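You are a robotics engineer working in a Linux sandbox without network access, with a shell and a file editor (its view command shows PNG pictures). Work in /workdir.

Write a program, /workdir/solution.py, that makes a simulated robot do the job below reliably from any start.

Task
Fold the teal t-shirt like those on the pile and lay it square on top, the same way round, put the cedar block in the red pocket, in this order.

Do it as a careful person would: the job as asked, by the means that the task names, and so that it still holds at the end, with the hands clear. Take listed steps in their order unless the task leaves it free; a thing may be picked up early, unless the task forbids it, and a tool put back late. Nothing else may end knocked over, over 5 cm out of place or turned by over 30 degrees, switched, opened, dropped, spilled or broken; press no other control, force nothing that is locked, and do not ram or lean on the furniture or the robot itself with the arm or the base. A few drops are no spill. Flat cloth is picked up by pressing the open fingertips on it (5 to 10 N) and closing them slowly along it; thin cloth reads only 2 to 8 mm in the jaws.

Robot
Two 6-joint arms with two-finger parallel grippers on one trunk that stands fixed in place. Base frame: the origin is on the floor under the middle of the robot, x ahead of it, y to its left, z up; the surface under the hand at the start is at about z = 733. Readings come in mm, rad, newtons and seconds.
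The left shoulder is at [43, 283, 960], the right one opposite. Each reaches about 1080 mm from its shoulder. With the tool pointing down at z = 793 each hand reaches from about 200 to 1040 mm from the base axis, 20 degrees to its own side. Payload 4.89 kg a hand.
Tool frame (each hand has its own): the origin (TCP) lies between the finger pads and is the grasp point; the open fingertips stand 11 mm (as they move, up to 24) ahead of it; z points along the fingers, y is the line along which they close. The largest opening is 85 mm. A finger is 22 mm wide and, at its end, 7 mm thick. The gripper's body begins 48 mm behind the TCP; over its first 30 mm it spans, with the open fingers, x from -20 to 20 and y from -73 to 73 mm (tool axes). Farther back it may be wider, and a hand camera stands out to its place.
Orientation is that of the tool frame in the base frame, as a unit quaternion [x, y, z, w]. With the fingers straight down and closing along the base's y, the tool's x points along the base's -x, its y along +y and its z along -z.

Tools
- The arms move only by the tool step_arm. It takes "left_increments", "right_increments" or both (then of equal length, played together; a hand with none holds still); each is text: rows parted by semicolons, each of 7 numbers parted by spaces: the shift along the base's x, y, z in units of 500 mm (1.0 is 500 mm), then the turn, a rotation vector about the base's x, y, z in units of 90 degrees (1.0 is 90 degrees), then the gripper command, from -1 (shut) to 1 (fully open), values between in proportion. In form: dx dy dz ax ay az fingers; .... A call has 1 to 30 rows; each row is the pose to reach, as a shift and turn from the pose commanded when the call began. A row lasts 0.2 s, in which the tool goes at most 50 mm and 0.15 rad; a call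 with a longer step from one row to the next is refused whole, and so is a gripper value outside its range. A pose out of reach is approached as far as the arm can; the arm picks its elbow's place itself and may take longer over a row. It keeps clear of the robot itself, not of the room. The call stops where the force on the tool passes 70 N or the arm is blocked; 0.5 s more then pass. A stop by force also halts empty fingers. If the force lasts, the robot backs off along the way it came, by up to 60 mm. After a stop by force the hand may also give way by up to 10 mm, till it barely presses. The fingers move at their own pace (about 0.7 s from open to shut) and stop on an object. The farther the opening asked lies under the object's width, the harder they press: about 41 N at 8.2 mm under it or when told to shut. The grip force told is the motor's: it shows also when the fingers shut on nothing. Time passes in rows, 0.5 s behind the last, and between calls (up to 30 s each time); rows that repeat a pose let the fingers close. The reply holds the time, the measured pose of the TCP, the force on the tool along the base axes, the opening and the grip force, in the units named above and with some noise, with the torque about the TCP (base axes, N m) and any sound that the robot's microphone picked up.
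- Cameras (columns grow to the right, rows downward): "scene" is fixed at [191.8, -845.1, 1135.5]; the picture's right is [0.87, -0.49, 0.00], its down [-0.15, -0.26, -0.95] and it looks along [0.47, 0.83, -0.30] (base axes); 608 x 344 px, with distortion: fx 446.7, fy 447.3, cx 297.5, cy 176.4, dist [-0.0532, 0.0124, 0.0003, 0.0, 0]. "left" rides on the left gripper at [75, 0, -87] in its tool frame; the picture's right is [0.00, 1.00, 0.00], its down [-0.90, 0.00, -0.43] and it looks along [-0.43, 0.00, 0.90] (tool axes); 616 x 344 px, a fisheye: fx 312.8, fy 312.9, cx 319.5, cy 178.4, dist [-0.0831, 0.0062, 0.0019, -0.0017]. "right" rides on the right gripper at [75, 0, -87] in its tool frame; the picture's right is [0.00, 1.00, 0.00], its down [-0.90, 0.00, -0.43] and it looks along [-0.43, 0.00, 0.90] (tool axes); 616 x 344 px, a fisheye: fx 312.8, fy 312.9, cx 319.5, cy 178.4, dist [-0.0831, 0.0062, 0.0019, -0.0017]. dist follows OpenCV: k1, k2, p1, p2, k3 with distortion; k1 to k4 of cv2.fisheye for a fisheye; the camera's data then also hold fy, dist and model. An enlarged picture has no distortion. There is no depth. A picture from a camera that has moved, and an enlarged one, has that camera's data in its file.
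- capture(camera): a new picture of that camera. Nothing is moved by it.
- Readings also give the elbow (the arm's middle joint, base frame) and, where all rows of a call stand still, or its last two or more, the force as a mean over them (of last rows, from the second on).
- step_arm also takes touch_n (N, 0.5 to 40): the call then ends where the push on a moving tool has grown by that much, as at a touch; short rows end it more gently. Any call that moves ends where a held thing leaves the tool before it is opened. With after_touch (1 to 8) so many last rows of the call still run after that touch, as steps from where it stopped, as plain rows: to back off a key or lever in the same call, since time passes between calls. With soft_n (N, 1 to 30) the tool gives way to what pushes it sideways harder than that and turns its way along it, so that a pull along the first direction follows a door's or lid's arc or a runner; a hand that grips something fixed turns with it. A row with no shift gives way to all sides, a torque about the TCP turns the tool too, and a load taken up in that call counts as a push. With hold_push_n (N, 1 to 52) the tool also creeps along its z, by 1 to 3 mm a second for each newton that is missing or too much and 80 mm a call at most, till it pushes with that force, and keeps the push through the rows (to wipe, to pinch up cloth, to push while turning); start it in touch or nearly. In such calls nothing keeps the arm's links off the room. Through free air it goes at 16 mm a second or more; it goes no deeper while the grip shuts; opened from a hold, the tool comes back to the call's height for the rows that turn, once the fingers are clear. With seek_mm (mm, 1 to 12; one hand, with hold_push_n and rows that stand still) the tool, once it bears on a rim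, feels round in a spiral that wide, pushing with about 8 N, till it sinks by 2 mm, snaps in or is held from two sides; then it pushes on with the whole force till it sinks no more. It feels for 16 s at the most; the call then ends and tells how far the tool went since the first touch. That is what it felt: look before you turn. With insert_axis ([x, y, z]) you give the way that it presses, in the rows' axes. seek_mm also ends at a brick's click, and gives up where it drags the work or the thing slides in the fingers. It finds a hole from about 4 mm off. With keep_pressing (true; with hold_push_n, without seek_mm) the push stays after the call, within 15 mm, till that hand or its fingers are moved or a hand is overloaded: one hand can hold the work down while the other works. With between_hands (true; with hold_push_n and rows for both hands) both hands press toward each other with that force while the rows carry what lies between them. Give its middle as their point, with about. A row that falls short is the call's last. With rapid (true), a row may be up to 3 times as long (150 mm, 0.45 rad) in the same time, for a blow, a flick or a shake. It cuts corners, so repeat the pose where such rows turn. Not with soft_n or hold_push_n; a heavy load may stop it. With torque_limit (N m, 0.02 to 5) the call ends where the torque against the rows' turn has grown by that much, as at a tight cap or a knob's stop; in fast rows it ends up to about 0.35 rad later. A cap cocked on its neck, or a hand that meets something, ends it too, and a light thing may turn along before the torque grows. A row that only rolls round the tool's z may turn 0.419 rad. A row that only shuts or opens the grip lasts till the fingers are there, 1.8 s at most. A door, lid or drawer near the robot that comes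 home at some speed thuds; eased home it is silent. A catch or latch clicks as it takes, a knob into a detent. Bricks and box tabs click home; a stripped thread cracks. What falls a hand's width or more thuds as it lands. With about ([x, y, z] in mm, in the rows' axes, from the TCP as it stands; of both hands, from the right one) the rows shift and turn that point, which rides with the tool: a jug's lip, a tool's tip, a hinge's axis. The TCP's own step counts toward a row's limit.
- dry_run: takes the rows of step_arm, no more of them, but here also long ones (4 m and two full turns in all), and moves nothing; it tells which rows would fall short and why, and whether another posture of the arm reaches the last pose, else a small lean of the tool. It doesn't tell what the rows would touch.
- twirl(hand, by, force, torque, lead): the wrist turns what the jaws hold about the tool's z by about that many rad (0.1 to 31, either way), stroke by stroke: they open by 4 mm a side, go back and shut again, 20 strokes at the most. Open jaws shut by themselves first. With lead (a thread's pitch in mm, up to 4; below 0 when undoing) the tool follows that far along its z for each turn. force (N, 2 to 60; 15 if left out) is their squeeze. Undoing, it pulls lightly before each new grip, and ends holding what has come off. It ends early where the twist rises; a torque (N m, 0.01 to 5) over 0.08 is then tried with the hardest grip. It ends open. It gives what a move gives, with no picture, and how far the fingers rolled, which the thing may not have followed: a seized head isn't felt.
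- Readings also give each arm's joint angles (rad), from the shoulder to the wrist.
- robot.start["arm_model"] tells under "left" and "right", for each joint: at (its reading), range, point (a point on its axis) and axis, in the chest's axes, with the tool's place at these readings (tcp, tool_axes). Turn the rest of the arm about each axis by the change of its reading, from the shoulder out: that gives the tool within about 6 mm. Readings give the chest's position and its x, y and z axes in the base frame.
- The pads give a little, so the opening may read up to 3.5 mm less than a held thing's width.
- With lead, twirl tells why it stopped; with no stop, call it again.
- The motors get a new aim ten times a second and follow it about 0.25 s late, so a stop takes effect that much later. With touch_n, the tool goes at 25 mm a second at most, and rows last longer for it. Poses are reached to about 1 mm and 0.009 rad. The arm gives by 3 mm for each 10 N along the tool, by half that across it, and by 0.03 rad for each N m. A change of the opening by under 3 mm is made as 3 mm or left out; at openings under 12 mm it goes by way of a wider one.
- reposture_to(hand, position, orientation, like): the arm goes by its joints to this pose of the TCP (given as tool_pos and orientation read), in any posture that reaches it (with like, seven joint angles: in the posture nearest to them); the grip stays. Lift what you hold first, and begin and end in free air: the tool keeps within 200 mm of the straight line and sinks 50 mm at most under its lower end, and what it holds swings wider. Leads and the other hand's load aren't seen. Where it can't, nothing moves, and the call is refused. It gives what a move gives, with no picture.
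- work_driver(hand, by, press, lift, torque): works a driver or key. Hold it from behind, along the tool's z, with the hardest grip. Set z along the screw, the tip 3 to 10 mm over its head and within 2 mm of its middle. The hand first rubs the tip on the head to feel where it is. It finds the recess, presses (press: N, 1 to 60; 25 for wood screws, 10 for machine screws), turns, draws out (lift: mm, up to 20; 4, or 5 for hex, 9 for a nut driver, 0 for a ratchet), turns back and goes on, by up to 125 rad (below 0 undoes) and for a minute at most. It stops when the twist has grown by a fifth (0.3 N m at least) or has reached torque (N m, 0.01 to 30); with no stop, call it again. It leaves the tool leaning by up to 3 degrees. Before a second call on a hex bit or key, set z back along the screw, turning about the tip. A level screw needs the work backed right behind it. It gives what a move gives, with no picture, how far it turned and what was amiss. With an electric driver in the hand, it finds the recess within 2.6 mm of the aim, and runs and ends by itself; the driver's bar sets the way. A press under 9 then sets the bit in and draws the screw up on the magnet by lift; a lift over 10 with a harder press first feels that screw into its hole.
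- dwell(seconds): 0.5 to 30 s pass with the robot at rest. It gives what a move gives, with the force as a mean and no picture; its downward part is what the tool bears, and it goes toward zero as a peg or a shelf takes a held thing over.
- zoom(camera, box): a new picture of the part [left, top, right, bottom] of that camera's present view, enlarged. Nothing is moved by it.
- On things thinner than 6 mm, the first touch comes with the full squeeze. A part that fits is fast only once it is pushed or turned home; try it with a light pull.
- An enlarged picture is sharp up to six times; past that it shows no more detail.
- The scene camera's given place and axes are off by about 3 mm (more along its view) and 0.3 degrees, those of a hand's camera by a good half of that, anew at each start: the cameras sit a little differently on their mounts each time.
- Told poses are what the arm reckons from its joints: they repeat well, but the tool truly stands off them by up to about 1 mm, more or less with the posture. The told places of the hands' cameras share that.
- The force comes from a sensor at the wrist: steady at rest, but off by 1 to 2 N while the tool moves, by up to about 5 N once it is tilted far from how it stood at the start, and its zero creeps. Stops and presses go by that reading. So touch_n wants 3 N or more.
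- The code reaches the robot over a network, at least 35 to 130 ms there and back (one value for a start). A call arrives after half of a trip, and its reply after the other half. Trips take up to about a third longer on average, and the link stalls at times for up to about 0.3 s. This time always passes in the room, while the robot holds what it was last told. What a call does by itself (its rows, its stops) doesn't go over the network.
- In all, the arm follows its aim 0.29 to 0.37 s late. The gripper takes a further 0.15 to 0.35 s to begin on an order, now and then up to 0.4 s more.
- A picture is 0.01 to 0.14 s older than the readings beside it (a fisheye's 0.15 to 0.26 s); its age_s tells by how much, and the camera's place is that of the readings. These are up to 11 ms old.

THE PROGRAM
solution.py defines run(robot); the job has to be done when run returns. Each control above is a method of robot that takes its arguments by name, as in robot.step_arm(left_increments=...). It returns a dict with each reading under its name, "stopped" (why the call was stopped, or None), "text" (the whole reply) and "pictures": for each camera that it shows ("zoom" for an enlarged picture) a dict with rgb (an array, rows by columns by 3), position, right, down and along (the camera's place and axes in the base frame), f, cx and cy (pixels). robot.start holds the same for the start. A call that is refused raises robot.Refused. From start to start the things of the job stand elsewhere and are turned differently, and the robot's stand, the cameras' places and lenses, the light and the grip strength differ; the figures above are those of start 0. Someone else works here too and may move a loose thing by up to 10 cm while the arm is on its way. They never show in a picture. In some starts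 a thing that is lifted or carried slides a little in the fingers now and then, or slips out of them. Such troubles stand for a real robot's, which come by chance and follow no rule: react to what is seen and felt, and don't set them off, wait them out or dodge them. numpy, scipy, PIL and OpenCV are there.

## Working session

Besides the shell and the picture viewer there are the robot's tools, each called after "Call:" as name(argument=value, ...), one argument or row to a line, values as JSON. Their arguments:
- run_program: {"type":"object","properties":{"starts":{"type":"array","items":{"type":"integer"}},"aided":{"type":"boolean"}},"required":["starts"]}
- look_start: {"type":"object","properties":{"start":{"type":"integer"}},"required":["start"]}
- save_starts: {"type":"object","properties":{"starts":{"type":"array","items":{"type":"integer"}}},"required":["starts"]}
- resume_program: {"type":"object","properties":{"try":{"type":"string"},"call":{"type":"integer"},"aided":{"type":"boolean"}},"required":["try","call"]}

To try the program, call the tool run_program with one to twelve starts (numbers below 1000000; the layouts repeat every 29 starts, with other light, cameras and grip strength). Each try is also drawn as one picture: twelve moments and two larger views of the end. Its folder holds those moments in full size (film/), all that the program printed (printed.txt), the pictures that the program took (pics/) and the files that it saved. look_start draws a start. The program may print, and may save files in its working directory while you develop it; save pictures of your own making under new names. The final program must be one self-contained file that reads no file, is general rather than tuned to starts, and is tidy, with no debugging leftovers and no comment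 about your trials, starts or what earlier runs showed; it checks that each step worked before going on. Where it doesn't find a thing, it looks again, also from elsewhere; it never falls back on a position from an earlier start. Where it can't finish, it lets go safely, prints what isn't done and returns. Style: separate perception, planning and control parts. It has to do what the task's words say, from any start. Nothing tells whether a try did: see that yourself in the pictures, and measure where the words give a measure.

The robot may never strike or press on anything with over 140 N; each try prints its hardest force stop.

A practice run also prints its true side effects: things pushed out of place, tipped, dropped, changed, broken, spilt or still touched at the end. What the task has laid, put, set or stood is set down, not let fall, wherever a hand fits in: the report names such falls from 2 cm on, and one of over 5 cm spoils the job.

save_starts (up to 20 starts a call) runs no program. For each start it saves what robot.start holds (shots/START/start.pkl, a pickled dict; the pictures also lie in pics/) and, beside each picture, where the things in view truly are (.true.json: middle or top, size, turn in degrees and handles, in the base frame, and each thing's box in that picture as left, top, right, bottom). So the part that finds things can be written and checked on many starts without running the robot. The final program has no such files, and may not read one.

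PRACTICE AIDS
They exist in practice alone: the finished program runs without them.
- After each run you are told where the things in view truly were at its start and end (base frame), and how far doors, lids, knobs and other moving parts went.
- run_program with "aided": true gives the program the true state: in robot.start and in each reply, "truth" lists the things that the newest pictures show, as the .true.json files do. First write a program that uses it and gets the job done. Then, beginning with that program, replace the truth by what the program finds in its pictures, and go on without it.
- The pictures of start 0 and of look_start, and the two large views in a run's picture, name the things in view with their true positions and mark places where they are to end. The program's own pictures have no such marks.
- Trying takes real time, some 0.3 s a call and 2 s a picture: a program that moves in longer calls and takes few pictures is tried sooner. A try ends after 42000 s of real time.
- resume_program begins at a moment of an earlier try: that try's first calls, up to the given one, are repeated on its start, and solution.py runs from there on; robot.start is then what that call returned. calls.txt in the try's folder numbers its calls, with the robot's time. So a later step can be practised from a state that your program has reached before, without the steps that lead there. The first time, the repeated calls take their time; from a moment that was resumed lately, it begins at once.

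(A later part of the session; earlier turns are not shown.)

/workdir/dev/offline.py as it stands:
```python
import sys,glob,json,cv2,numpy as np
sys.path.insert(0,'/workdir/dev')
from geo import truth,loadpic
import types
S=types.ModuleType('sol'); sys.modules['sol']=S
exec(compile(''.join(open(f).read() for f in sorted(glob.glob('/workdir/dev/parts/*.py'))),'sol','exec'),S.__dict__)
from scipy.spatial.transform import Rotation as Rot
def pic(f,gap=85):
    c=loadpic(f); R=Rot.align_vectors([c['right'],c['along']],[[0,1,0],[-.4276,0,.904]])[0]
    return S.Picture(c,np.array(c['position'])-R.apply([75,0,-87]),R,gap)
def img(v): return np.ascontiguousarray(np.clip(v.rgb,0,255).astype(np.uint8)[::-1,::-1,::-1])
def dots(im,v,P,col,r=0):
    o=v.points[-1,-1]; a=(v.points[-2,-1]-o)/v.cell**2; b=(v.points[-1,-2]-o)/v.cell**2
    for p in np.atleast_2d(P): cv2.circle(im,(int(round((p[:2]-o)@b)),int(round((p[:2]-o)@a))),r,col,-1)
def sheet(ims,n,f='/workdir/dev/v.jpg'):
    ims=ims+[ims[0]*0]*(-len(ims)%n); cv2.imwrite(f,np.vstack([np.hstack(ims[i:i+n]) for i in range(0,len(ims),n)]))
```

Call:
run_program(
  starts=[5804,5807,5812,5813,5815,5816,5817,5818,5823,5828,5806,5808],
)

```text
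start 5804: the program ran to its end; ended at 301 s after 155 calls; force stops 0; side effects: none; picture: runs/050_start5804/film.png
truly, at the start (base frame, mm): teal t-shirt middle [784.0, 34.0, 723.0], its own corners (two of the hem, then the upper outer ends) [[552.0, 198.0, 722.0], [555.0, -135.0, 723.0], [908.0, -208.0, 723.0], [903.0, 278.0, 722.0]], the middle of its top edge [972.0, 45.0, 722.0], 100% lying open; cedar block middle [859.0, -292.0, 735.0], turned 176.0 degrees; red pocket top [580.0, 411.0, 726.0], turned -96.0 degrees; folded teal t-shirt middle [756.0, 429.0, 754.0]; keeping tray middle [718.0, 437.0, 729.0], turned -96.0 degrees; folded teal t-shirt middle [750.0, 435.0, 734.0]; shallow basket middle [622.0, -364.0, 746.0], turned -94.0 degrees; numbering press knob middle [846.0, -412.0, 796.0], turned to -0.0 degrees (shut 0.0, open 18.0); sleeved postcard middle [958.0, 382.0, 721.0], turned -93.0 degrees; lot ticket middle [969.0, 552.0, 721.0], turned 84.0 degrees; numbering press middle [850.0, -412.0, 764.0], turned -94.0 degrees; library seal press lever middle [905.0, 737.0, 853.0], turned to -0.0 degrees (shut 0.0, open 26.0); library seal press seal die middle [932.0, 735.0, 780.0], slid to -0.0 (shut 0.0, open 16.0)
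truly, at the end (base frame, mm): teal t-shirt middle [745.0, 438.0, 765.0], its own corners (two of the hem, then the upper outer ends) [[864.0, 477.0, 759.0], [855.0, 366.0, 760.0], [769.0, 497.0, 768.0], [744.0, 385.0, 763.0]], the middle of its top edge [852.0, 422.0, 768.0], 26% lying open; cedar block middle [579.0, 411.0, 743.0], turned 175.0 degrees; red pocket top [580.0, 411.0, 726.0], turned -96.0 degrees; shallow basket middle [622.0, -364.0, 746.0], turned -94.0 degrees; keeping tray middle [718.0, 437.0, 729.0], turned -96.0 degrees; folded teal t-shirt middle [756.0, 429.0, 747.0]; folded teal t-shirt middle [750.0, 435.0, 732.0]; numbering press knob middle [846.0, -412.0, 796.0], turned to -0.0 degrees (shut 0.0, open 18.0); numbering press middle [850.0, -412.0, 764.0], turned -94.0 degrees
truly, parts that move: numbering press knob turns from 0 (shut) to 18 (open) degrees: -0 at the start, -0 to -0 on the way, -0 at the end; library seal press lever turns from 0 (shut) to 26 (open) degrees: -0 at the start, -0 to -0 on the way, -0 at the end; library seal press seal die slides from 0 (shut) to 16 (open) mm: -0 at the start, -0 to -0 on the way, -0 at the end; desk right top drawer slides from 0 (shut) to 360 (open) mm: 26.9 at the start, 26.9 to 26.9 on the way, 26.9 at the end; postal scale tare key slides from 0 (shut) to 3 (open) mm: -0 at the start, -0 to -0 on the way, -0 at the end; desk right second drawer slides from 0 (shut) to 360 (open) mm: 66.9 at the start, 66.9 to 66.9 on the way, 66.9 at the end; postage printer print key slides from 0 (shut) to 3 (open) mm: -0 at the start, -0 to -0 on the way, -0 at the end; sleeve heat sealer bar turns from 0 (shut) to 24 (open) degrees: -0 at the start, -0 to -0 on the way, -0 at the end

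start 5807: the program ran to its end; ended at 320 s after 166 calls; force stops 0; side effects: none; picture: runs/050_start5807/film.png
truly, at the start (base frame, mm): teal t-shirt middle [844.0, -64.0, 738.0], its own corners (two of the hem, then the upper outer ends) [[1069.0, -240.0, 737.0], [1083.0, 93.0, 738.0], [740.0, 193.0, 738.0], [719.0, -311.0, 738.0]], the middle of its top edge [642.0, -56.0, 737.0], 100% lying open; cedar block middle [889.0, -389.0, 749.0], turned -177.0 degrees; red pocket top [661.0, 294.0, 740.0], turned -92.0 degrees; shallow basket middle [698.0, -460.0, 760.0], turned -94.0 degrees; keeping tray middle [796.0, 329.0, 743.0], turned -92.0 degrees; numbering press knob middle [922.0, -507.0, 810.0], turned to -0.0 degrees (shut 0.0, open 18.0); folded teal t-shirt middle [835.0, 323.0, 769.0]; folded teal t-shirt middle [829.0, 329.0, 749.0]; numbering press middle [926.0, -507.0, 778.0], turned -94.0 degrees
truly, at the end (base frame, mm): teal t-shirt middle [818.0, 328.0, 781.0], its own corners (two of the hem, then the upper outer ends) [[941.0, 368.0, 781.0], [918.0, 285.0, 773.0], [818.0, 382.0, 780.0], [844.0, 261.0, 794.0]], the middle of its top edge [928.0, 329.0, 784.0], 26% lying open; cedar block middle [660.0, 294.0, 757.0], turned 180.0 degrees; red pocket top [661.0, 294.0, 740.0], turned -92.0 degrees; shallow basket middle [698.0, -460.0, 760.0], turned -94.0 degrees; keeping tray middle [796.0, 329.0, 743.0], turned -92.0 degrees; folded teal t-shirt middle [834.0, 323.0, 763.0]; folded teal t-shirt middle [829.0, 329.0, 748.0]
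truly, parts that move: numbering press knob turns from 0 (shut) to 18 (open) degrees: -0 at the start, -0 to -0 on the way, -0 at the end; postal scale tare key slides from 0 (shut) to 3 (open) mm: -0 at the start, -0 to -0 on the way, -0 at the end; library seal press lever turns from 0 (shut) to 26 (open) degrees: -0 at the start, -0 to -0 on the way, -0 at the end; postage printer print key slides from 0 (shut) to 3 (open) mm: -0 at the start, -0 to -0 on the way, -0 at the end; desk right top drawer slides from 0 (shut) to 360 (open) mm: 0 at the start, 0 to 0 on the way, 0 at the end; desk right second drawer slides from 0 (shut) to 360 (open) mm: 0 at the start, 0 to 0 on the way, 0 at the end; sleeve heat sealer bar turns from 0 (shut) to 24 (open) degrees: -0 at the start, -0 to -0 on the way, -0 at the end; library seal press seal die slides from 0 (shut) to 16 (open) mm: -0 at the start, -0 to -0 on the way, -0 at the end

start 5812: the program ran to its end; ended at 312 s after 155 calls; force stops 0; side effects: none; picture: runs/050_start5812/film.png
truly, at the start (base frame, mm): teal t-shirt middle [701.0, 125.0, 724.0], its own corners (two of the hem, then the upper outer ends) [[471.0, 292.0, 722.0], [469.0, -40.0, 723.0], [819.0, -82.0, 724.0], [819.0, 375.0, 723.0]], the middle of its top edge [901.0, 121.0, 722.0], 100% lying open; cedar block middle [815.0, -176.0, 735.0], turned -174.0 degrees; red pocket top [448.0, 424.0, 726.0], turned -81.0 degrees; folded teal t-shirt middle [613.0, 485.0, 754.0]; folded teal t-shirt middle [606.0, 490.0, 734.0]; keeping tray middle [574.0, 484.0, 729.0], turned -81.0 degrees; shallow basket middle [607.0, -276.0, 746.0], turned -83.0 degrees; numbering press knob middle [840.0, -299.0, 796.0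], turned to -0.0 degrees (shut 0.0, open 18.0); sleeved postcard middle [813.0, 503.0, 721.0], turned -83.0 degrees; numbering press middle [843.0, -298.0, 764.0], turned -84.0 degrees; lot ticket middle [795.0, 672.0, 721.0], turned -86.0 degrees; library seal press lever middle [700.0, 843.0, 853.0], turned to -0.0 degrees (shut 0.0, open 26.0); desk right top drawer middle [592.0, -158.0, 568.0], slid to 37.2 (shut 0.0, open 360.0); library seal press seal die middle [726.0, 846.0, 780.0], slid to -0.0 (shut 0.0, open 16.0); postage printer print key middle [1083.0, -62.0, 851.0], slid to -0.0 (shut 0.0, open 3.0); postal scale tare key middle [972.0, 79.0, 743.0], slid to -0.0 (shut 0.0, open 3.0)
truly, at the end (base frame, mm): teal t-shirt middle [595.0, 482.0, 764.0], its own corners (two of the hem, then the upper outer ends) [[698.0, 555.0, 761.0], [712.0, 471.0, 758.0], [589.0, 509.0, 757.0], [632.0, 424.0, 769.0]], the middle of its top edge [701.0, 502.0, 765.0], 26% lying open; cedar block middle [449.0, 420.0, 743.0], turned -171.0 degrees; red pocket top [448.0, 424.0, 726.0], turned -81.0 degrees; folded teal t-shirt middle [613.0, 485.0, 746.0]; keeping tray middle [574.0, 484.0, 729.0], turned -81.0 degrees; shallow basket middle [607.0, -276.0, 746.0], turned -83.0 degrees; folded teal t-shirt middle [606.0, 490.0, 732.0]; numbering press knob middle [840.0, -299.0, 796.0], turned to -0.0 degrees (shut 0.0, open 18.0); sleeved postcard middle [813.0, 503.0, 721.0], turned -83.0 degrees; numbering press middle [843.0, -298.0, 764.0], turned -84.0 degrees
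truly, parts that move: numbering press knob turns from 0 (shut) to 18 (open) degrees: -0 at the start, -0 to -0 on the way, -0 at the end; library seal press lever turns from 0 (shut) to 26 (open) degrees: -0 at the start, -0 to -0 on the way, -0 at the end; desk right top drawer slides from 0 (shut) to 360 (open) mm: 37.2 at the start, 37.2 to 37.2 on the way, 37.2 at the end; library seal press seal die slides from 0 (shut) to 16 (open) mm: -0 at the start, -0 to -0 on the way, -0 at the end; postage printer print key slides from 0 (shut) to 3 (open) mm: -0 at the start, -0 to -0 on the way, -0 at the end; postal scale tare key slides from 0 (shut) to 3 (open) mm: -0 at the start, -0 to -0 on the way, -0 at the end; desk right second drawer slides from 0 (shut) to 360 (open) mm: 0 at the start, 0 to 0 on the way, 0 at the end; sleeve heat sealer bar turns from 0 (shut) to 24 (open) degrees: -0 at the start, -0 to -0 on the way, -0 at the end

start 5813: the program ran to its end; ended at 294 s after 154 calls; force stops 0; side effects: none; picture: runs/050_start5813/film.png
truly, at the start (base frame, mm): teal t-shirt middle [716.0, 37.0, 734.0], its own corners (two of the hem, then the upper outer ends) [[477.0, 188.0, 733.0], [556.0, -43.0, 746.0], [832.0, -209.0, 732.0], [818.0, 292.0, 734.0]], the middle of its top edge [917.0, 44.0, 733.0], 100% lying open; cedar block middle [753.0, -289.0, 745.0], turned 177.0 degrees; red pocket top [492.0, 384.0, 736.0], turned -87.0 degrees; numbering press knob middle [817.0, -401.0, 806.0], turned to -0.0 degrees (shut 0.0, open 18.0); folded teal t-shirt middle [662.0, 430.0, 765.0]; shallow basket middle [586.0, -375.0, 756.0], turned -90.0 degrees; keeping tray middle [623.0, 432.0, 739.0], turned -87.0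 degrees; folded teal t-shirt middle [656.0, 435.0, 745.0]; numbering press middle [821.0, -401.0, 774.0], turned -89.0 degrees; sleeved postcard middle [865.0, 400.0, 732.0], turned -88.0 degrees; postage printer print key middle [1081.0, -188.0, 861.0], slid to -0.0 (shut 0.0, open 3.0); desk right top drawer middle [621.0, -237.0, 578.0], slid to 0.0 (shut 0.0, open 360.0)
truly, at the end (base frame, mm): teal t-shirt middle [647.0, 434.0, 775.0], its own corners (two of the hem, then the upper outer ends) [[751.0, 483.0, 771.0], [759.0, 413.0, 768.0], [640.0, 450.0, 775.0], [663.0, 383.0, 779.0]], the middle of its top edge [755.0, 451.0, 775.0], 25% lying open; cedar block middle [492.0, 384.0, 753.0], turned -176.0 degrees; red pocket top [492.0, 384.0, 736.0], turned -87.0 degrees; shallow basket middle [586.0, -375.0, 756.0], turned -90.0 degrees; keeping tray middle [623.0, 432.0, 739.0], turned -87.0 degrees; folded teal t-shirt middle [662.0, 430.0, 758.0]; folded teal t-shirt middle [656.0, 435.0, 742.0]; numbering press knob middle [817.0, -401.0, 806.0], turned to -0.0 degrees (shut 0.0, open 18.0); numbering press middle [821.0, -401.0, 774.0], turned -89.0 degrees; sleeved postcard middle [865.0, 400.0, 732.0], turned -88.0 degrees
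truly, parts that move: numbering press knob turns from 0 (shut) to 18 (open) degrees: -0 at the start, -0 to -0 on the way, -0 at the end; postage printer print key slides from 0 (shut) to 3 (open) mm: -0 at the start, -0 to -0 on the way, -0 at the end; desk right top drawer slides from 0 (shut) to 360 (open) mm: 0 at the start, 0 to 0 on the way, 0 at the end; postal scale tare key slides from 0 (shut) to 3 (open) mm: -0 at the start, -0 to -0 on the way, -0 at the end; desk right second drawer slides from 0 (shut) to 360 (open) mm: 0 at the start, 0 to 0 on the way, 0 at the end; library seal press lever turns from 0 (shut) to 26 (open) degrees: -0 at the start, -0 to -0 on the way, -0 at the end; sleeve heat sealer bar turns from 0 (shut) to 24 (open) degrees: -0 at the start, -0 to -0 on the way, -0 at the end; library seal press seal die slides from 0 (shut) to 16 (open) mm: -0 at the start, -0 to -0 on the way, -0 at the end

start 5815: the program ran to its end; ended at 309 s after 155 calls; force stops 0; side effects: none; picture: runs/050_start5815/film.png
truly, at the start (base frame, mm): teal t-shirt middle [810.0, -28.0, 730.0], its own corners (two of the hem, then the upper outer ends) [[607.0, 173.0, 730.0], [555.0, -156.0, 730.0], [884.0, -295.0, 731.0], [962.0, 204.0, 731.0]], the middle of its top edge [1010.0, -59.0, 730.0], 100% lying open; cedar block middle [824.0, -349.0, 742.0], turned 174.0 degrees; red pocket top [626.0, 380.0, 733.0], turned -98.0 degrees; folded teal t-shirt middle [802.0, 390.0, 762.0]; keeping tray middle [764.0, 400.0, 736.0], turned -98.0 degrees; folded teal t-shirt middle [797.0, 396.0, 742.0]; shallow basket middle [629.0, -414.0, 753.0], turned -97.0 degrees
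truly, at the end (base frame, mm): teal t-shirt middle [783.0, 405.0, 774.0], its own corners (two of the hem, then the upper outer ends) [[888.0, 431.0, 766.0], [889.0, 347.0, 772.0], [820.0, 465.0, 779.0], [774.0, 358.0, 772.0]], the middle of its top edge [891.0, 381.0, 774.0], 25% lying open; cedar block middle [626.0, 379.0, 750.0], turned 171.0 degrees; red pocket top [626.0, 380.0, 733.0], turned -98.0 degrees; shallow basket middle [629.0, -414.0, 753.0], turned -97.0 degrees; keeping tray middle [764.0, 400.0, 736.0], turned -98.0 degrees; folded teal t-shirt middle [802.0, 390.0, 755.0]; folded teal t-shirt middle [797.0, 396.0, 740.0]; numbering press knob middle [850.0, -473.0, 803.0], turned to -0.0 degrees (shut 0.0, open 18.0); numbering press middle [854.0, -473.0, 771.0], turned -97.0 degrees
truly, parts that move: postal scale tare key slides from 0 (shut) to 3 (open) mm: -0 at the start, -0 to -0 on the way, -0 at the end; numbering press knob turns from 0 (shut) to 18 (open) degrees: -0 at the start, -0 to -0 on the way, -0 at the end; library seal press lever turns from 0 (shut) to 26 (open) degrees: -0 at the start, -0 to -0 on the way, -0 at the end; postage printer print key slides from 0 (shut) to 3 (open) mm: -0 at the start, -0 to -0 on the way, -0 at the end; desk right top drawer slides from 0 (shut) to 360 (open) mm: 0 at the start, 0 to 0 on the way, 0 at the end; desk right second drawer slides from 0 (shut) to 360 (open) mm: 31.9 at the start, 31.9 to 31.9 on the way, 31.9 at the end; sleeve heat sealer bar turns from 0 (shut) to 24 (open) degrees: -0 at the start, -0 to -0 on the way, -0 at the end; library seal press seal die slides from 0 (shut) to 16 (open) mm: -0 at the start, -0 to -0 on the way, -0 at the end

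start 5816: the program ran to its end; ended at 333 s after 167 calls; force stops 0; side effects: none; picture: runs/050_start5816/film.png
truly, at the start (base frame, mm): teal t-shirt middle [853.0, 19.0, 727.0], its own corners (two of the hem, then the upper outer ends) [[1078.0, -159.0, 726.0], [1086.0, 174.0, 726.0], [740.0, 264.0, 726.0], [767.0, -61.0, 746.0]], the middle of its top edge [651.0, 14.0, 726.0], 98% lying open; cedar block middle [928.0, -311.0, 738.0], turned 175.0 degrees; red pocket top [647.0, 391.0, 729.0], turned -89.0 degrees; shallow basket middle [724.0, -392.0, 749.0], turned -91.0 degrees; keeping tray middle [780.0, 433.0, 732.0], turned -89.0 degrees; folded teal t-shirt middle [819.0, 430.0, 758.0]; folded teal t-shirt middle [813.0, 435.0, 738.0]; numbering press knob middle [957.0, -426.0, 799.0], turned to -0.0 degrees (shut 0.0, open 18.0); desk right top drawer middle [704.0, -258.0, 571.0], slid to 59.6 (shut 0.0, open 360.0)
truly, at the end (base frame, mm): teal t-shirt middle [813.0, 432.0, 768.0], its own corners (two of the hem, then the upper outer ends) [[918.0, 473.0, 762.0], [915.0, 411.0, 760.0], [837.0, 494.0, 771.0], [784.0, 421.0, 761.0]], the middle of its top edge [926.0, 434.0, 773.0], 25% lying open; cedar block middle [647.0, 390.0, 746.0], turned -179.0 degrees; red pocket top [647.0, 391.0, 729.0], turned -89.0 degrees; shallow basket middle [724.0, -392.0, 749.0], turned -91.0 degrees; keeping tray middle [780.0, 433.0, 732.0], turned -89.0 degrees; folded teal t-shirt middle [819.0, 429.0, 750.0]; folded teal t-shirt middle [813.0, 435.0, 735.0]
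truly, parts that move: numbering press knob turns from 0 (shut) to 18 (open) degrees: -0 at the start, -0 to -0 on the way, -0 at the end; desk right top drawer slides from 0 (shut) to 360 (open) mm: 59.6 at the start, 59.6 to 59.6 on the way, 59.6 at the end; postal scale tare key slides from 0 (shut) to 3 (open) mm: -0 at the start, -0 to -0 on the way, -0 at the end; library seal press lever turns from 0 (shut) to 26 (open) degrees: -0 at the start, -0 to -0 on the way, -0 at the end; library seal press seal die slides from 0 (shut) to 16 (open) mm: -0 at the start, -0 to -0 on the way, -0 at the end; postage printer print key slides from 0 (shut) to 3 (open) mm: -0 at the start, -0 to -0 on the way, -0 at the end; sleeve heat sealer bar turns from 0 (shut) to 24 (open) degrees: -0 at the start, -0 to -0 on the way, -0 at the end; desk right second drawer slides from 0 (shut) to 360 (open) mm: 0 at the start, 0 to 0 on the way, 0 at the end

start 5817: the program ran to its end; ended at 310 s after 156 calls; force stops 0; side effects: none; picture: runs/050_start5817/film.png
truly, at the start (base frame, mm): teal t-shirt middle [728.0, 82.0, 742.0], its own corners (two of the hem, then the upper outer ends) [[541.0, 299.0, 741.0], [463.0, -25.0, 742.0], [780.0, -190.0, 743.0], [898.0, 301.0, 743.0]], the middle of its top edge [925.0, 35.0, 741.0], 100% lying open; cedar block middle [805.0, -242.0, 754.0], turned 174.0 degrees; red pocket top [522.0, 486.0, 745.0], turned -94.0 degrees; folded teal t-shirt middle [697.0, 508.0, 773.0]; folded teal t-shirt middle [691.0, 514.0, 753.0]; keeping tray middle [658.0, 516.0, 748.0], turned -94.0 degrees; sleeved postcard middle [898.0, 437.0, 740.0], turned -92.0 degrees; numbering press knob middle [795.0, -358.0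, 815.0], turned to -0.0 degrees (shut 0.0, open 18.0); shallow basket middle [564.0, -334.0, 765.0], turned -93.0 degrees; numbering press middle [799.0, -358.0, 783.0], turned -93.0 degrees; lot ticket middle [908.0, 607.0, 740.0], turned -95.0 degrees; library seal press lever middle [842.0, 791.0, 872.0], turned to -0.0 degrees (shut 0.0, open 26.0)
truly, at the end (base frame, mm): teal t-shirt middle [679.0, 514.0, 784.0], its own corners (two of the hem, then the upper outer ends) [[778.0, 559.0, 776.0], [801.0, 467.0, 782.0], [700.0, 576.0, 789.0], [680.0, 471.0, 781.0]], the middle of its top edge [785.0, 499.0, 790.0], 27% lying open; cedar block middle [521.0, 484.0, 762.0], turned 176.0 degrees; red pocket top [522.0, 486.0, 745.0], turned -94.0 degrees; shallow basket middle [564.0, -334.0, 765.0], turned -93.0 degrees; keeping tray middle [658.0, 516.0, 748.0], turned -94.0 degrees; folded teal t-shirt middle [697.0, 508.0, 766.0]; numbering press knob middle [795.0, -358.0, 815.0], turned to -0.0 degrees (shut 0.0, open 18.0); folded teal t-shirt middle [691.0, 514.0, 751.0]; numbering press middle [799.0, -358.0, 783.0], turned -93.0 degrees
truly, parts that move: numbering press knob turns from 0 (shut) to 18 (open) degrees: -0 at the start, -0 to -0 on the way, -0 at the end; library seal press lever turns from 0 (shut) to 26 (open) degrees: -0 at the start, -0 to -0 on the way, -0 at the end; postage printer print key slides from 0 (shut) to 3 (open) mm: -0 at the start, -0 to -0 on the way, -0 at the end; postal scale tare key slides from 0 (shut) to 3 (open) mm: -0 at the start, -0 to -0 on the way, -0 at the end; desk right top drawer slides from 0 (shut) to 360 (open) mm: 0 at the start, 0 to 0 on the way, 0 at the end; library seal press seal die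 slides from 0 (shut) to 16 (open) mm: -0 at the start, -0 to -0 on the way, -0 at the end; sleeve heat sealer bar turns from 0 (shut) to 24 (open) degrees: -0 at the start, -0 to -0 on the way, -0 at the end; desk right second drawer slides from 0 (shut) to 360 (open) mm: 0 at the start, 0 to 0 on the way, 0 at the end

start 5818: the program ran to its end; ended at 334 s after 167 calls; force stops 0; side effects: none; picture: runs/050_start5818/film.png
truly, at the start (base frame, mm): teal t-shirt middle [842.0, 108.0, 742.0], its own corners (two of the hem, then the upper outer ends) [[1076.0, -55.0, 741.0], [1072.0, 278.0, 742.0], [724.0, 359.0, 743.0], [731.0, -146.0, 743.0]], the middle of its top edge [639.0, 106.0, 741.0], 100% lying open; cedar block middle [898.0, -214.0, 753.0], turned 166.0 degrees; red pocket top [634.0, 479.0, 744.0], turned -88.0 degrees; folded teal t-shirt middle [805.0, 521.0, 773.0]; keeping tray middle [766.0, 523.0, 747.0], turned -88.0 degrees; folded teal t-shirt middle [799.0, 526.0, 753.0]
truly, at the end (base frame, mm): teal t-shirt middle [798.0, 530.0, 784.0], its own corners (two of the hem, then the upper outer ends) [[881.0, 598.0, 778.0], [909.0, 489.0, 777.0], [823.0, 591.0, 796.0], [800.0, 483.0, 782.0]], the middle of its top edge [916.0, 537.0, 783.0], 27% lying open; cedar block middle [633.0, 480.0, 761.0], turned -178.0 degrees; red pocket top [634.0, 479.0, 744.0], turned -88.0 degrees; shallow basket middle [724.0, -297.0, 764.0], turned -90.0 degrees; keeping tray middle [766.0, 523.0, 747.0], turned -88.0 degrees; folded teal t-shirt middle [806.0, 521.0, 766.0]; folded teal t-shirt middle [799.0, 526.0, 751.0]
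truly, parts that move: numbering press knob turns from 0 (shut) to 18 (open) degrees: -0 at the start, -0 to -0 on the way, -0 at the end; desk right top drawer slides from 0 (shut) to 360 (open) mm: 61.8 at the start, 61.8 to 61.8 on the way, 61.8 at the end; postal scale tare key slides from 0 (shut) to 3 (open) mm: -0 at the start, -0 to -0 on the way, -0 at the end; desk right second drawer slides from 0 (shut) to 360 (open) mm: 0 at the start, 0 to 0 on the way, 0 at the end; library seal press lever turns from 0 (shut) to 26 (open) degrees: -0 at the start, -0 to -0 on the way, -0 at the end; library seal press seal die slides from 0 (shut) to 16 (open) mm: -0 at the start, -0 to -0 on the way, -0 at the end; postage printer print key slides from 0 (shut) to 3 (open) mm: -0 at the start, -0 to -0 on the way, -0 at the end; sleeve heat sealer bar turns from 0 (shut) to 24 (open) degrees: -0 at the start, -0 to -0 on the way, -0 at the end

start 5823: the program ran to its end; ended at 299 s after 155 calls; force stops 0; side effects: none; picture: runs/050_start5823/film.png
truly, at the start (base frame, mm): teal t-shirt middle [680.0, -74.0, 735.0], its own corners (two of the hem, then the upper outer ends) [[909.0, -243.0, 734.0], [914.0, 90.0, 735.0], [569.0, 180.0, 735.0], [561.0, -324.0, 735.0]], the middle of its top edge [477.0, -71.0, 734.0], 100% lying open; cedar block middle [712.0, -398.0, 746.0], turned 170.0 degrees; red pocket top [515.0, 333.0, 737.0], turned -97.0 degrees; folded teal t-shirt middle [691.0, 348.0, 766.0]; folded teal t-shirt middle [686.0, 354.0, 746.0]; keeping tray middle [653.0, 357.0, 740.0], turned -97.0 degrees; sleeved postcard middle [884.0, 268.0, 733.0], turned -96.0 degrees; shallow basket middle [507.0, -475.0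, 757.0], turned -95.0 degrees; lot ticket middle [905.0, 437.0, 733.0], turned -99.0 degrees; numbering press knob middle [733.0, -519.0, 807.0], turned to -0.0 degrees (shut 0.0, open 18.0)
truly, at the end (base frame, mm): teal t-shirt middle [685.0, 356.0, 776.0], its own corners (two of the hem, then the upper outer ends) [[798.0, 397.0, 769.0], [795.0, 312.0, 774.0], [719.0, 416.0, 782.0], [663.0, 337.0, 772.0]], the middle of its top edge [793.0, 339.0, 777.0], 25% lying open; cedar block middle [515.0, 332.0, 754.0], turned 173.0 degrees; red pocket top [515.0, 333.0, 737.0], turned -97.0 degrees; shallow basket middle [507.0, -475.0, 757.0], turned -95.0 degrees; keeping tray middle [653.0, 357.0, 740.0], turned -97.0 degrees; folded teal t-shirt middle [691.0, 348.0, 758.0]; folded teal t-shirt middle [686.0, 354.0, 743.0]; numbering press knob middle [733.0, -519.0, 807.0], turned to -0.0 degrees (shut 0.0, open 18.0); numbering press middle [737.0, -520.0, 775.0], turned -97.0 degrees; library seal press lever middle [850.0, 625.0, 865.0], turned to -0.0 degrees (shut 0.0, open 26.0); desk right top drawer middle [560.0, -331.0, 579.0], slid to 0.0 (shut 0.0, open 360.0)
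truly, parts that move: numbering press knob turns from 0 (shut) to 18 (open) degrees: -0 at the start, -0 to -0 on the way, -0 at the end; library seal press lever turns from 0 (shut) to 26 (open) degrees: -0 at the start, -0 to -0 on the way, -0 at the end; postal scale tare key slides from 0 (shut) to 3 (open) mm: -0 at the start, -0 to -0 on the way, -0 at the end; postage printer print key slides from 0 (shut) to 3 (open) mm: -0 at the start, -0 to -0 on the way, -0 at the end; sleeve heat sealer bar turns from 0 (shut) to 24 (open) degrees: -0 at the start, -0 to -0 on the way, -0 at the end; desk right top drawer slides from 0 (shut) to 360 (open) mm: 0 at the start, 0 to 0 on the way, 0 at the end; desk right second drawer slides from 0 (shut) to 360 (open) mm: 38 at the start, 38 to 38 on the way, 38 at the end; library seal press seal die slides from 0 (shut) to 16 (open) mm: -0 at the start, -0 to -0 on the way, -0 at the end

start 5828: the program ran to its end; ended at 315 s after 155 calls; force stops 0; side effects: none; picture: runs/050_start5828/film.png
truly, at the start (base frame, mm): teal t-shirt middle [679.0, 70.0, 736.0], its own corners (two of the hem, then the upper outer ends) [[460.0, 253.0, 735.0], [435.0, -79.0, 736.0], [774.0, -191.0, 737.0], [812.0, 313.0, 737.0]], the middle of its top edge [881.0, 54.0, 735.0], 100% lying open; cedar block middle [784.0, -239.0, 748.0], turned -164.0 degrees; red pocket top [429.0, 423.0, 739.0], turned -85.0 degrees; folded teal t-shirt middle [599.0, 473.0, 767.0]; sleeved postcard middle [805.0, 442.0, 734.0], turned -85.0 degrees; folded teal t-shirt middle [592.0, 478.0, 747.0]; keeping tray middle [560.0, 474.0, 742.0], turned -85.0 degrees; numbering press knob middle [800.0, -360.0,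 809.0], turned to -0.0 degrees (shut 0.0, open 18.0); shallow basket middle [572.0, -342.0, 759.0], turned -86.0 degrees; lot ticket middle [794.0, 612.0, 734.0], turned -88.0 degrees; numbering press middle [804.0, -359.0, 777.0], turned -86.0 degrees; outgoing mail tray middle [1033.0, 327.0, 751.0], turned -86.0 degrees; sleeve heat sealer bar middle [1030.0, 577.0, 830.0], turned to -0.0 degrees (shut 0.0, open 24.0); sleeve heat sealer middle [1019.0, 577.0, 772.0], turned -86.0 degrees; library seal press lever middle [705.0, 787.0, 866.0], turned to -0.0 degrees (shut 0.0, open 26.0)
truly, at the end (base frame, mm): teal t-shirt middle [584.0, 474.0, 777.0], its own corners (two of the hem, then the upper outer ends) [[697.0, 524.0, 773.0], [695.0, 455.0, 775.0], [604.0, 535.0, 780.0], [572.0, 454.0, 772.0]], the middle of its top edge [693.0, 483.0, 776.0], 25% lying open; cedar block middle [428.0, 422.0, 756.0], turned -175.0 degrees; red pocket top [429.0, 423.0, 739.0], turned -85.0 degrees; shallow basket middle [572.0, -342.0, 759.0], turned -86.0 degrees; folded teal t-shirt middle [598.0, 473.0, 759.0]; keeping tray middle [560.0, 474.0, 742.0], turned -85.0 degrees; folded teal t-shirt middle [592.0, 478.0, 745.0]; numbering press knob middle [800.0, -360.0, 809.0], turned to -0.0 degrees (shut 0.0, open 18.0); numbering press middle [804.0, -359.0, 777.0], turned -86.0 degrees; sleeved postcard middle [805.0, 442.0, 734.0], turned -85.0 degrees
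truly, parts that move: numbering press knob turns from 0 (shut) to 18 (open) degrees: -0 at the start, -0 to -0 on the way, -0 at the end; sleeve heat sealer bar turns from 0 (shut) to 24 (open) degrees: -0 at the start, -0 to -0 on the way, -0 at the end; library seal press lever turns from 0 (shut) to 26 (open) degrees: -0 at the start, -0 to -0 on the way, -0 at the end; postage printer print key slides from 0 (shut) to 3 (open) mm: -0 at the start, -0 to -0 on the way, -0 at the end; postal scale tare key slides from 0 (shut) to 3 (open) mm: -0 at the start, -0 to -0 on the way, -0 at the end; desk right top drawer slides from 0 (shut) to 360 (open) mm: 0 at the start, 0 to 0 on the way, 0 at the end; desk right second drawer slides from 0 (shut) to 360 (open) mm: 0 at the start, 0 to 0 on the way, 0 at the end; library seal press seal die slides from 0 (shut) to 16 (open) mm: -0 at the start, -0 to -0 on the way, -0 at the end

start 5806: the program ran to its end; ended at 309 s after 155 calls; force stops 0; side effects: none; picture: runs/050_start5806/film.png
truly, at the start (base frame, mm): teal t-shirt middle [711.0, 52.0, 733.0], its own corners (two of the hem, then the upper outer ends) [[513.0, 67.0, 750.0], [513.0, -153.0, 732.0], [870.0, -173.0, 733.0], [772.0, 322.0, 733.0]], the middle of its top edge [908.0, 92.0, 732.0], 100% lying open; cedar block middle [798.0, -257.0, 744.0], turned 179.0 degrees; red pocket top [452.0, 400.0, 735.0], turned -84.0 degrees; folded teal t-shirt middle [620.0, 452.0, 764.0]; folded teal t-shirt middle [613.0, 457.0, 744.0]; keeping tray middle [581.0, 452.0, 738.0], turned -84.0 degrees; shallow basket middle [626.0, -364.0, 755.0], turned -83.0 degrees; numbering press knob middle [855.0, -369.0, 806.0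], turned to -0.0 degrees (shut 0.0, open 18.0); sleeved postcard middle [814.0, 432.0, 731.0], turned -82.0 degrees; numbering press middle [858.0, -368.0, 773.0], turned -83.0 degrees; lot ticket middle [794.0, 601.0, 731.0], turned -85.0 degrees; library seal press lever middle [696.0, 770.0, 863.0], turned to -0.0 degrees (shut 0.0, open 26.0); desk right top drawer middle [589.0, -234.0, 577.0], slid to 52.7 (shut 0.0, open 360.0); library seal press seal die middle [723.0, 774.0, 789.0], slid to -0.0 (shut 0.0, open 16.0)
truly, at the end (base frame, mm): teal t-shirt middle [602.0, 453.0, 777.0], its own corners (two of the hem, then the upper outer ends) [[712.0, 523.0, 771.0], [705.0, 439.0, 773.0], [614.0, 517.0, 780.0], [596.0, 429.0, 777.0]], the middle of its top edge [713.0, 462.0, 775.0], 27% lying open; cedar block middle [452.0, 397.0, 752.0], turned -174.0 degrees; red pocket top [452.0, 400.0, 735.0], turned -84.0 degrees; folded teal t-shirt middle [620.0, 452.0, 759.0]; keeping tray middle [581.0, 452.0, 738.0], turned -84.0 degrees; shallow basket middle [626.0, -364.0, 755.0], turned -83.0 degrees; folded teal t-shirt middle [613.0, 457.0, 743.0]; numbering press knob middle [855.0, -369.0, 806.0], turned to -0.0 degrees (shut 0.0, open 18.0); sleeved postcard middle [814.0, 432.0, 731.0], turned -82.0 degrees; numbering press middle [858.0, -368.0, 773.0], turned -83.0 degrees
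truly, parts that move: numbering press knob turns from 0 (shut) to 18 (open) degrees: -0 at the start, -0 to -0 on the way, -0 at the end; library seal press lever turns from 0 (shut) to 26 (open) degrees: -0 at the start, -0 to -0 on the way, -0 at the end; desk right top drawer slides from 0 (shut) to 360 (open) mm: 52.7 at the start, 52.7 to 52.7 on the way, 52.7 at the end; library seal press seal die slides from 0 (shut) to 16 (open) mm: -0 at the start, -0 to -0 on the way, -0 at the end; postage printer print key slides from 0 (shut) to 3 (open) mm: -0 at the start, -0 to -0 on the way, -0 at the end; postal scale tare key slides from 0 (shut) to 3 (open) mm: -0 at the start, -0 to -0 on the way, -0 at the end; desk right second drawer slides from 0 (shut) to 360 (open) mm: 0 at the start, 0 to 0 on the way, 0 at the end; sleeve heat sealer bar turns from 0 (shut) to 24 (open) degrees: -0 at the start, -0 to -0 on the way, -0 at the end

start 5808: the program ran to its end; ended at 307 s after 154 calls; force stops 0; side effects: none; picture: runs/050_start5808/film.png
truly, at the start (base frame, mm): teal t-shirt middle [712.0, 48.0, 735.0], its own corners (two of the hem, then the upper outer ends) [[476.0, 195.0, 733.0], [494.0, -138.0, 733.0], [865.0, -141.0, 733.0], [821.0, 292.0, 734.0]], the middle of its top edge [898.0, 57.0, 755.0], 95% lying open; cedar block middle [754.0, -291.0, 745.0], turned -172.0 degrees; red pocket top [515.0, 431.0, 736.0], turned -93.0 degrees; numbering press knob middle [772.0, -407.0, 806.0], turned to -0.0 degrees (shut 0.0, open 18.0); shallow basket middle [548.0, -358.0, 756.0], turned -94.0 degrees; folded teal t-shirt middle [690.0, 458.0, 765.0]; numbering press middle [776.0, -407.0, 774.0], turned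 -94.0 degrees; folded teal t-shirt middle [684.0, 464.0, 745.0]; keeping tray middle [651.0, 465.0, 739.0], turned -93.0 degrees; postage printer print key middle [1053.0, -218.0, 861.0], slid to -0.0 (shut 0.0, open 3.0); sleeved postcard middle [889.0, 386.0, 732.0], turned -93.0 degrees; postal scale tare key middle [970.0, -59.0, 753.0], slid to -0.0 (shut 0.0, open 3.0); desk right top drawer middle [590.0, -227.0, 578.0], slid to 0.0 (shut 0.0, open 360.0); postage printer middle [1066.0, -219.0, 794.0], turned -94.0 degrees
truly, at the end (base frame, mm): teal t-shirt middle [679.0, 463.0, 776.0], its own corners (two of the hem, then the upper outer ends) [[784.0, 519.0, 770.0], [786.0, 418.0, 770.0], [686.0, 516.0, 775.0], [697.0, 404.0, 780.0]], the middle of its top edge [797.0, 459.0, 775.0], 28% lying open; cedar block middle [512.0, 430.0, 753.0], turned 177.0 degrees; red pocket top [515.0, 431.0, 736.0], turned -93.0 degrees; shallow basket middle [548.0, -358.0, 756.0], turned -94.0 degrees; keeping tray middle [651.0, 465.0, 739.0], turned -93.0 degrees; folded teal t-shirt middle [690.0, 459.0, 758.0]; numbering press knob middle [772.0, -407.0, 806.0], turned to -0.0 degrees (shut 0.0, open 18.0); folded teal t-shirt middle [684.0, 464.0, 743.0]; numbering press middle [776.0, -407.0, 774.0], turned -94.0 degrees
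truly, parts that move: numbering press knob turns from 0 (shut) to 18 (open) degrees: -0 at the start, -0 to -0 on the way, -0 at the end; postage printer print key slides from 0 (shut) to 3 (open) mm: -0 at the start, -0 to -0 on the way, -0 at the end; postal scale tare key slides from 0 (shut) to 3 (open) mm: -0 at the start, -0 to -0 on the way, -0 at the end; desk right top drawer slides from 0 (shut) to 360 (open) mm: 0 at the start, 0 to 0 on the way, 0 at the end; library seal press lever turns from 0 (shut) to 26 (open) degrees: -0 at the start, -0 to -0 on the way, -0 at the end; sleeve heat sealer bar turns from 0 (shut) to 24 (open) degrees: -0 at the start, -0 to -0 on the way, -0 at the end; library seal press seal die slides from 0 (shut) to 16 (open) mm: -0 at the start, -0 to -0 on the way, -0 at the end
```

```bash
cd /workdir; md5sum solution.py runs/050_start5808/solution.py; grep -H . runs/050_*/printed.txt; cd dev; python3 t27.py 050 | cut -c1-46 | head -13; python3 t12.py 050 | grep -v '^   '
```

```text
5dc648d3c3832ac41991596721d70941  solution.py
5dc648d3c3832ac41991596721d70941  runs/050_start5808/solution.py
d         lay     sg   turn      u      v     
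050_5804      4.0   -1.0   -4.0   -5.0   -0.7 
050_5815     15.0   -1.0   -3.0  -13.0    0.9 
050_5812     12.0    1.0    2.5  -10.2    5.2 
050_5823     23.0   -1.0   -2.5    3.5  -10.8 
050_5828     28.0   -1.0   -2.0   -2.3   -8.4 
050_5817     17.0   -1.0   -1.5  -11.3  -13.1 
050_5818     18.0   -1.0    1.5   10.1   -3.3 
050_5807      7.0    1.0   -1.0   -9.8   10.9 
050_5816     16.0   -1.0   -1.0   13.8  -10.5 
050_5808      8.0    1.0   -0.5    8.0    2.8 
050_5813     13.0    1.0    0.5   -0.1   11.1 
050_5806      6.0   -1.0    0.0   -6.0  -10.0 
804 size -1 +4 turn -3.2 off [-1.  3.] past pile [10. 12.  4.  5.] past own [10.  5.  3.  3.] dz 16.0
806 size -6 +3 turn -0.3 off [-4. -2.] past pile [4. 5. 6. 7.] past own [11.  5.  5.  4.] dz 20.0
807 size -5 +5 turn 1.7 off [-2.  3.] past pile [ 5. 10.  4.  2.] past own [8. 4. 5. 2.] dz 16.0
808 size +7 +5 turn 1.7 off [3. 0.] past pile [14.  5.  4.  8.] past own [9. 3. 4. 3.] dz 18.0
812 size -6 +4 turn 3.6 off [-5.  1.] past pile [-1.  9.  6.  9.] past own [9. 4. 3. 3.] dz 12.0
813 size -7 +1 turn 0.5 off [-2.  3.] past pile [5. 7. 4. 1.] past own [10.  3.  5.  3.] dz 16.0
815 size -4 +6 turn -2.1 off [-5.  4.] past pile [ 0. 12.  6.  1.] past own [9. 3. 3. 2.] dz 16.0
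816 size +9 -1 turn -0.6 off [ 4. -3.] past pile [14.  1.  4.  6.] past own [6. 4. 2. 4.] dz 14.0
817 size -3 +7 turn 2.1 off [-4. -1.] past pile [4. 9. 5. 7.] past own [11.  6.  3.  4.] dz 14.0
818 size +11 +5 turn 0.7 off [6. 3.] past pile [17.  8.  4.  1.] past own [6. 3. 5. 2.] dz 14.0
823 size +8 -2 turn -2.7 off [2. 0.] past pile [16.  7.  4.  2.] past own [8. 4. 2. 4.] dz 14.0
828 size -1 -4 turn -1.4 off [-1. -3.] past pile [10.  0.  5.  3.] past own [10.  3.  5.  2.] dz 12.0
[-1.25       -2.08333333 -0.91666667 -2.33333333] [9.12071817 8.09792497 5.90844499 0.74535599]
```

View /workdir/dev/v.jpg

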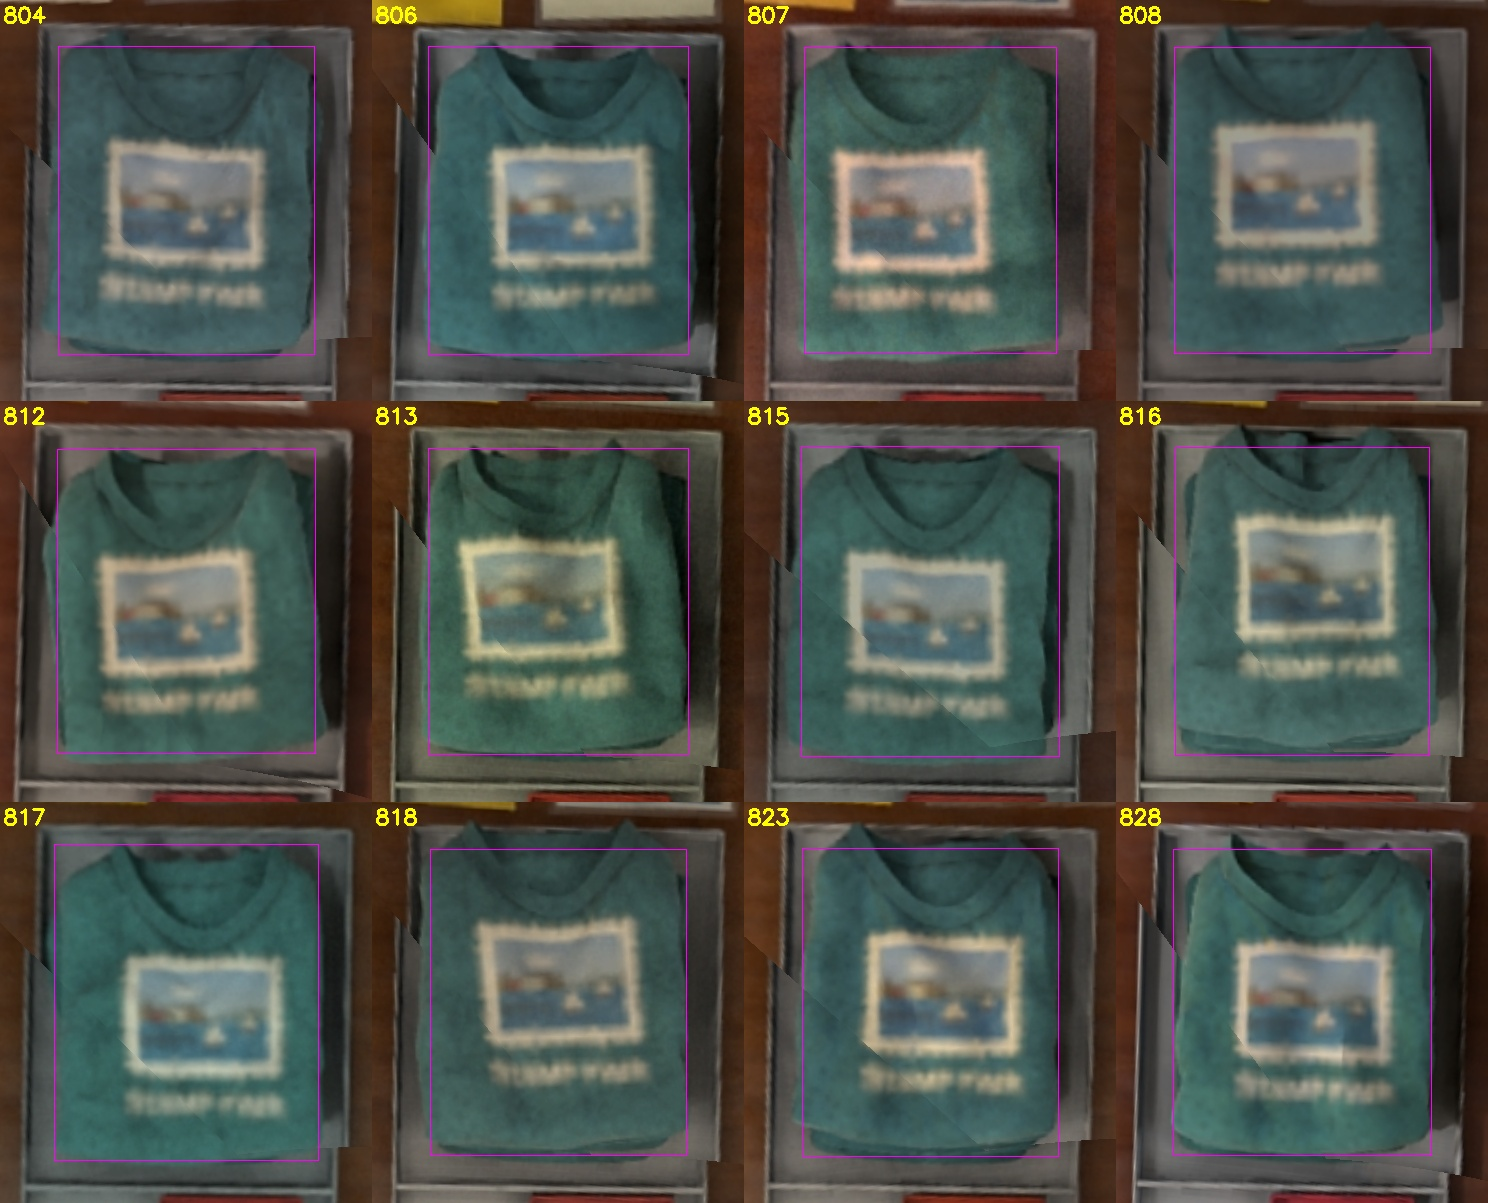

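```bash
cd /workdir/runs; grep -H . 013_*/printed.txt 02[789]_*/printed.txt 040_*/printed.txt 04[89]_*/printed.txt | cut -c1-230; grep -H "TROUBLE\|PRINT" 013_*/log.txt | cut -c1-260
```

```text
013_start39/printed.txt:Not done: a pinch missed the cloth
028_start290018/printed.txt:Not done: the block is not in the pocket (it got away again and again).
028_start319020/printed.txt:Not done: the block is not in the pocket (the block was not found).
029_start595/printed.txt:Not done: the shirt is not folded and on the pile, so the block was left where it is (the shirt and the pile were not both found).
048_start4358/printed.txt:Not done: the shirt is not folded and on the pile, so the block was left where it is (the shirt has lost its shape).
013_start39/log.txt:TROUBLE _confirm_cloth a pinch missed the cloth t110 _confirm_cloth []
013_start39/log.txt:PRINT Not done: a pinch missed the cloth
```

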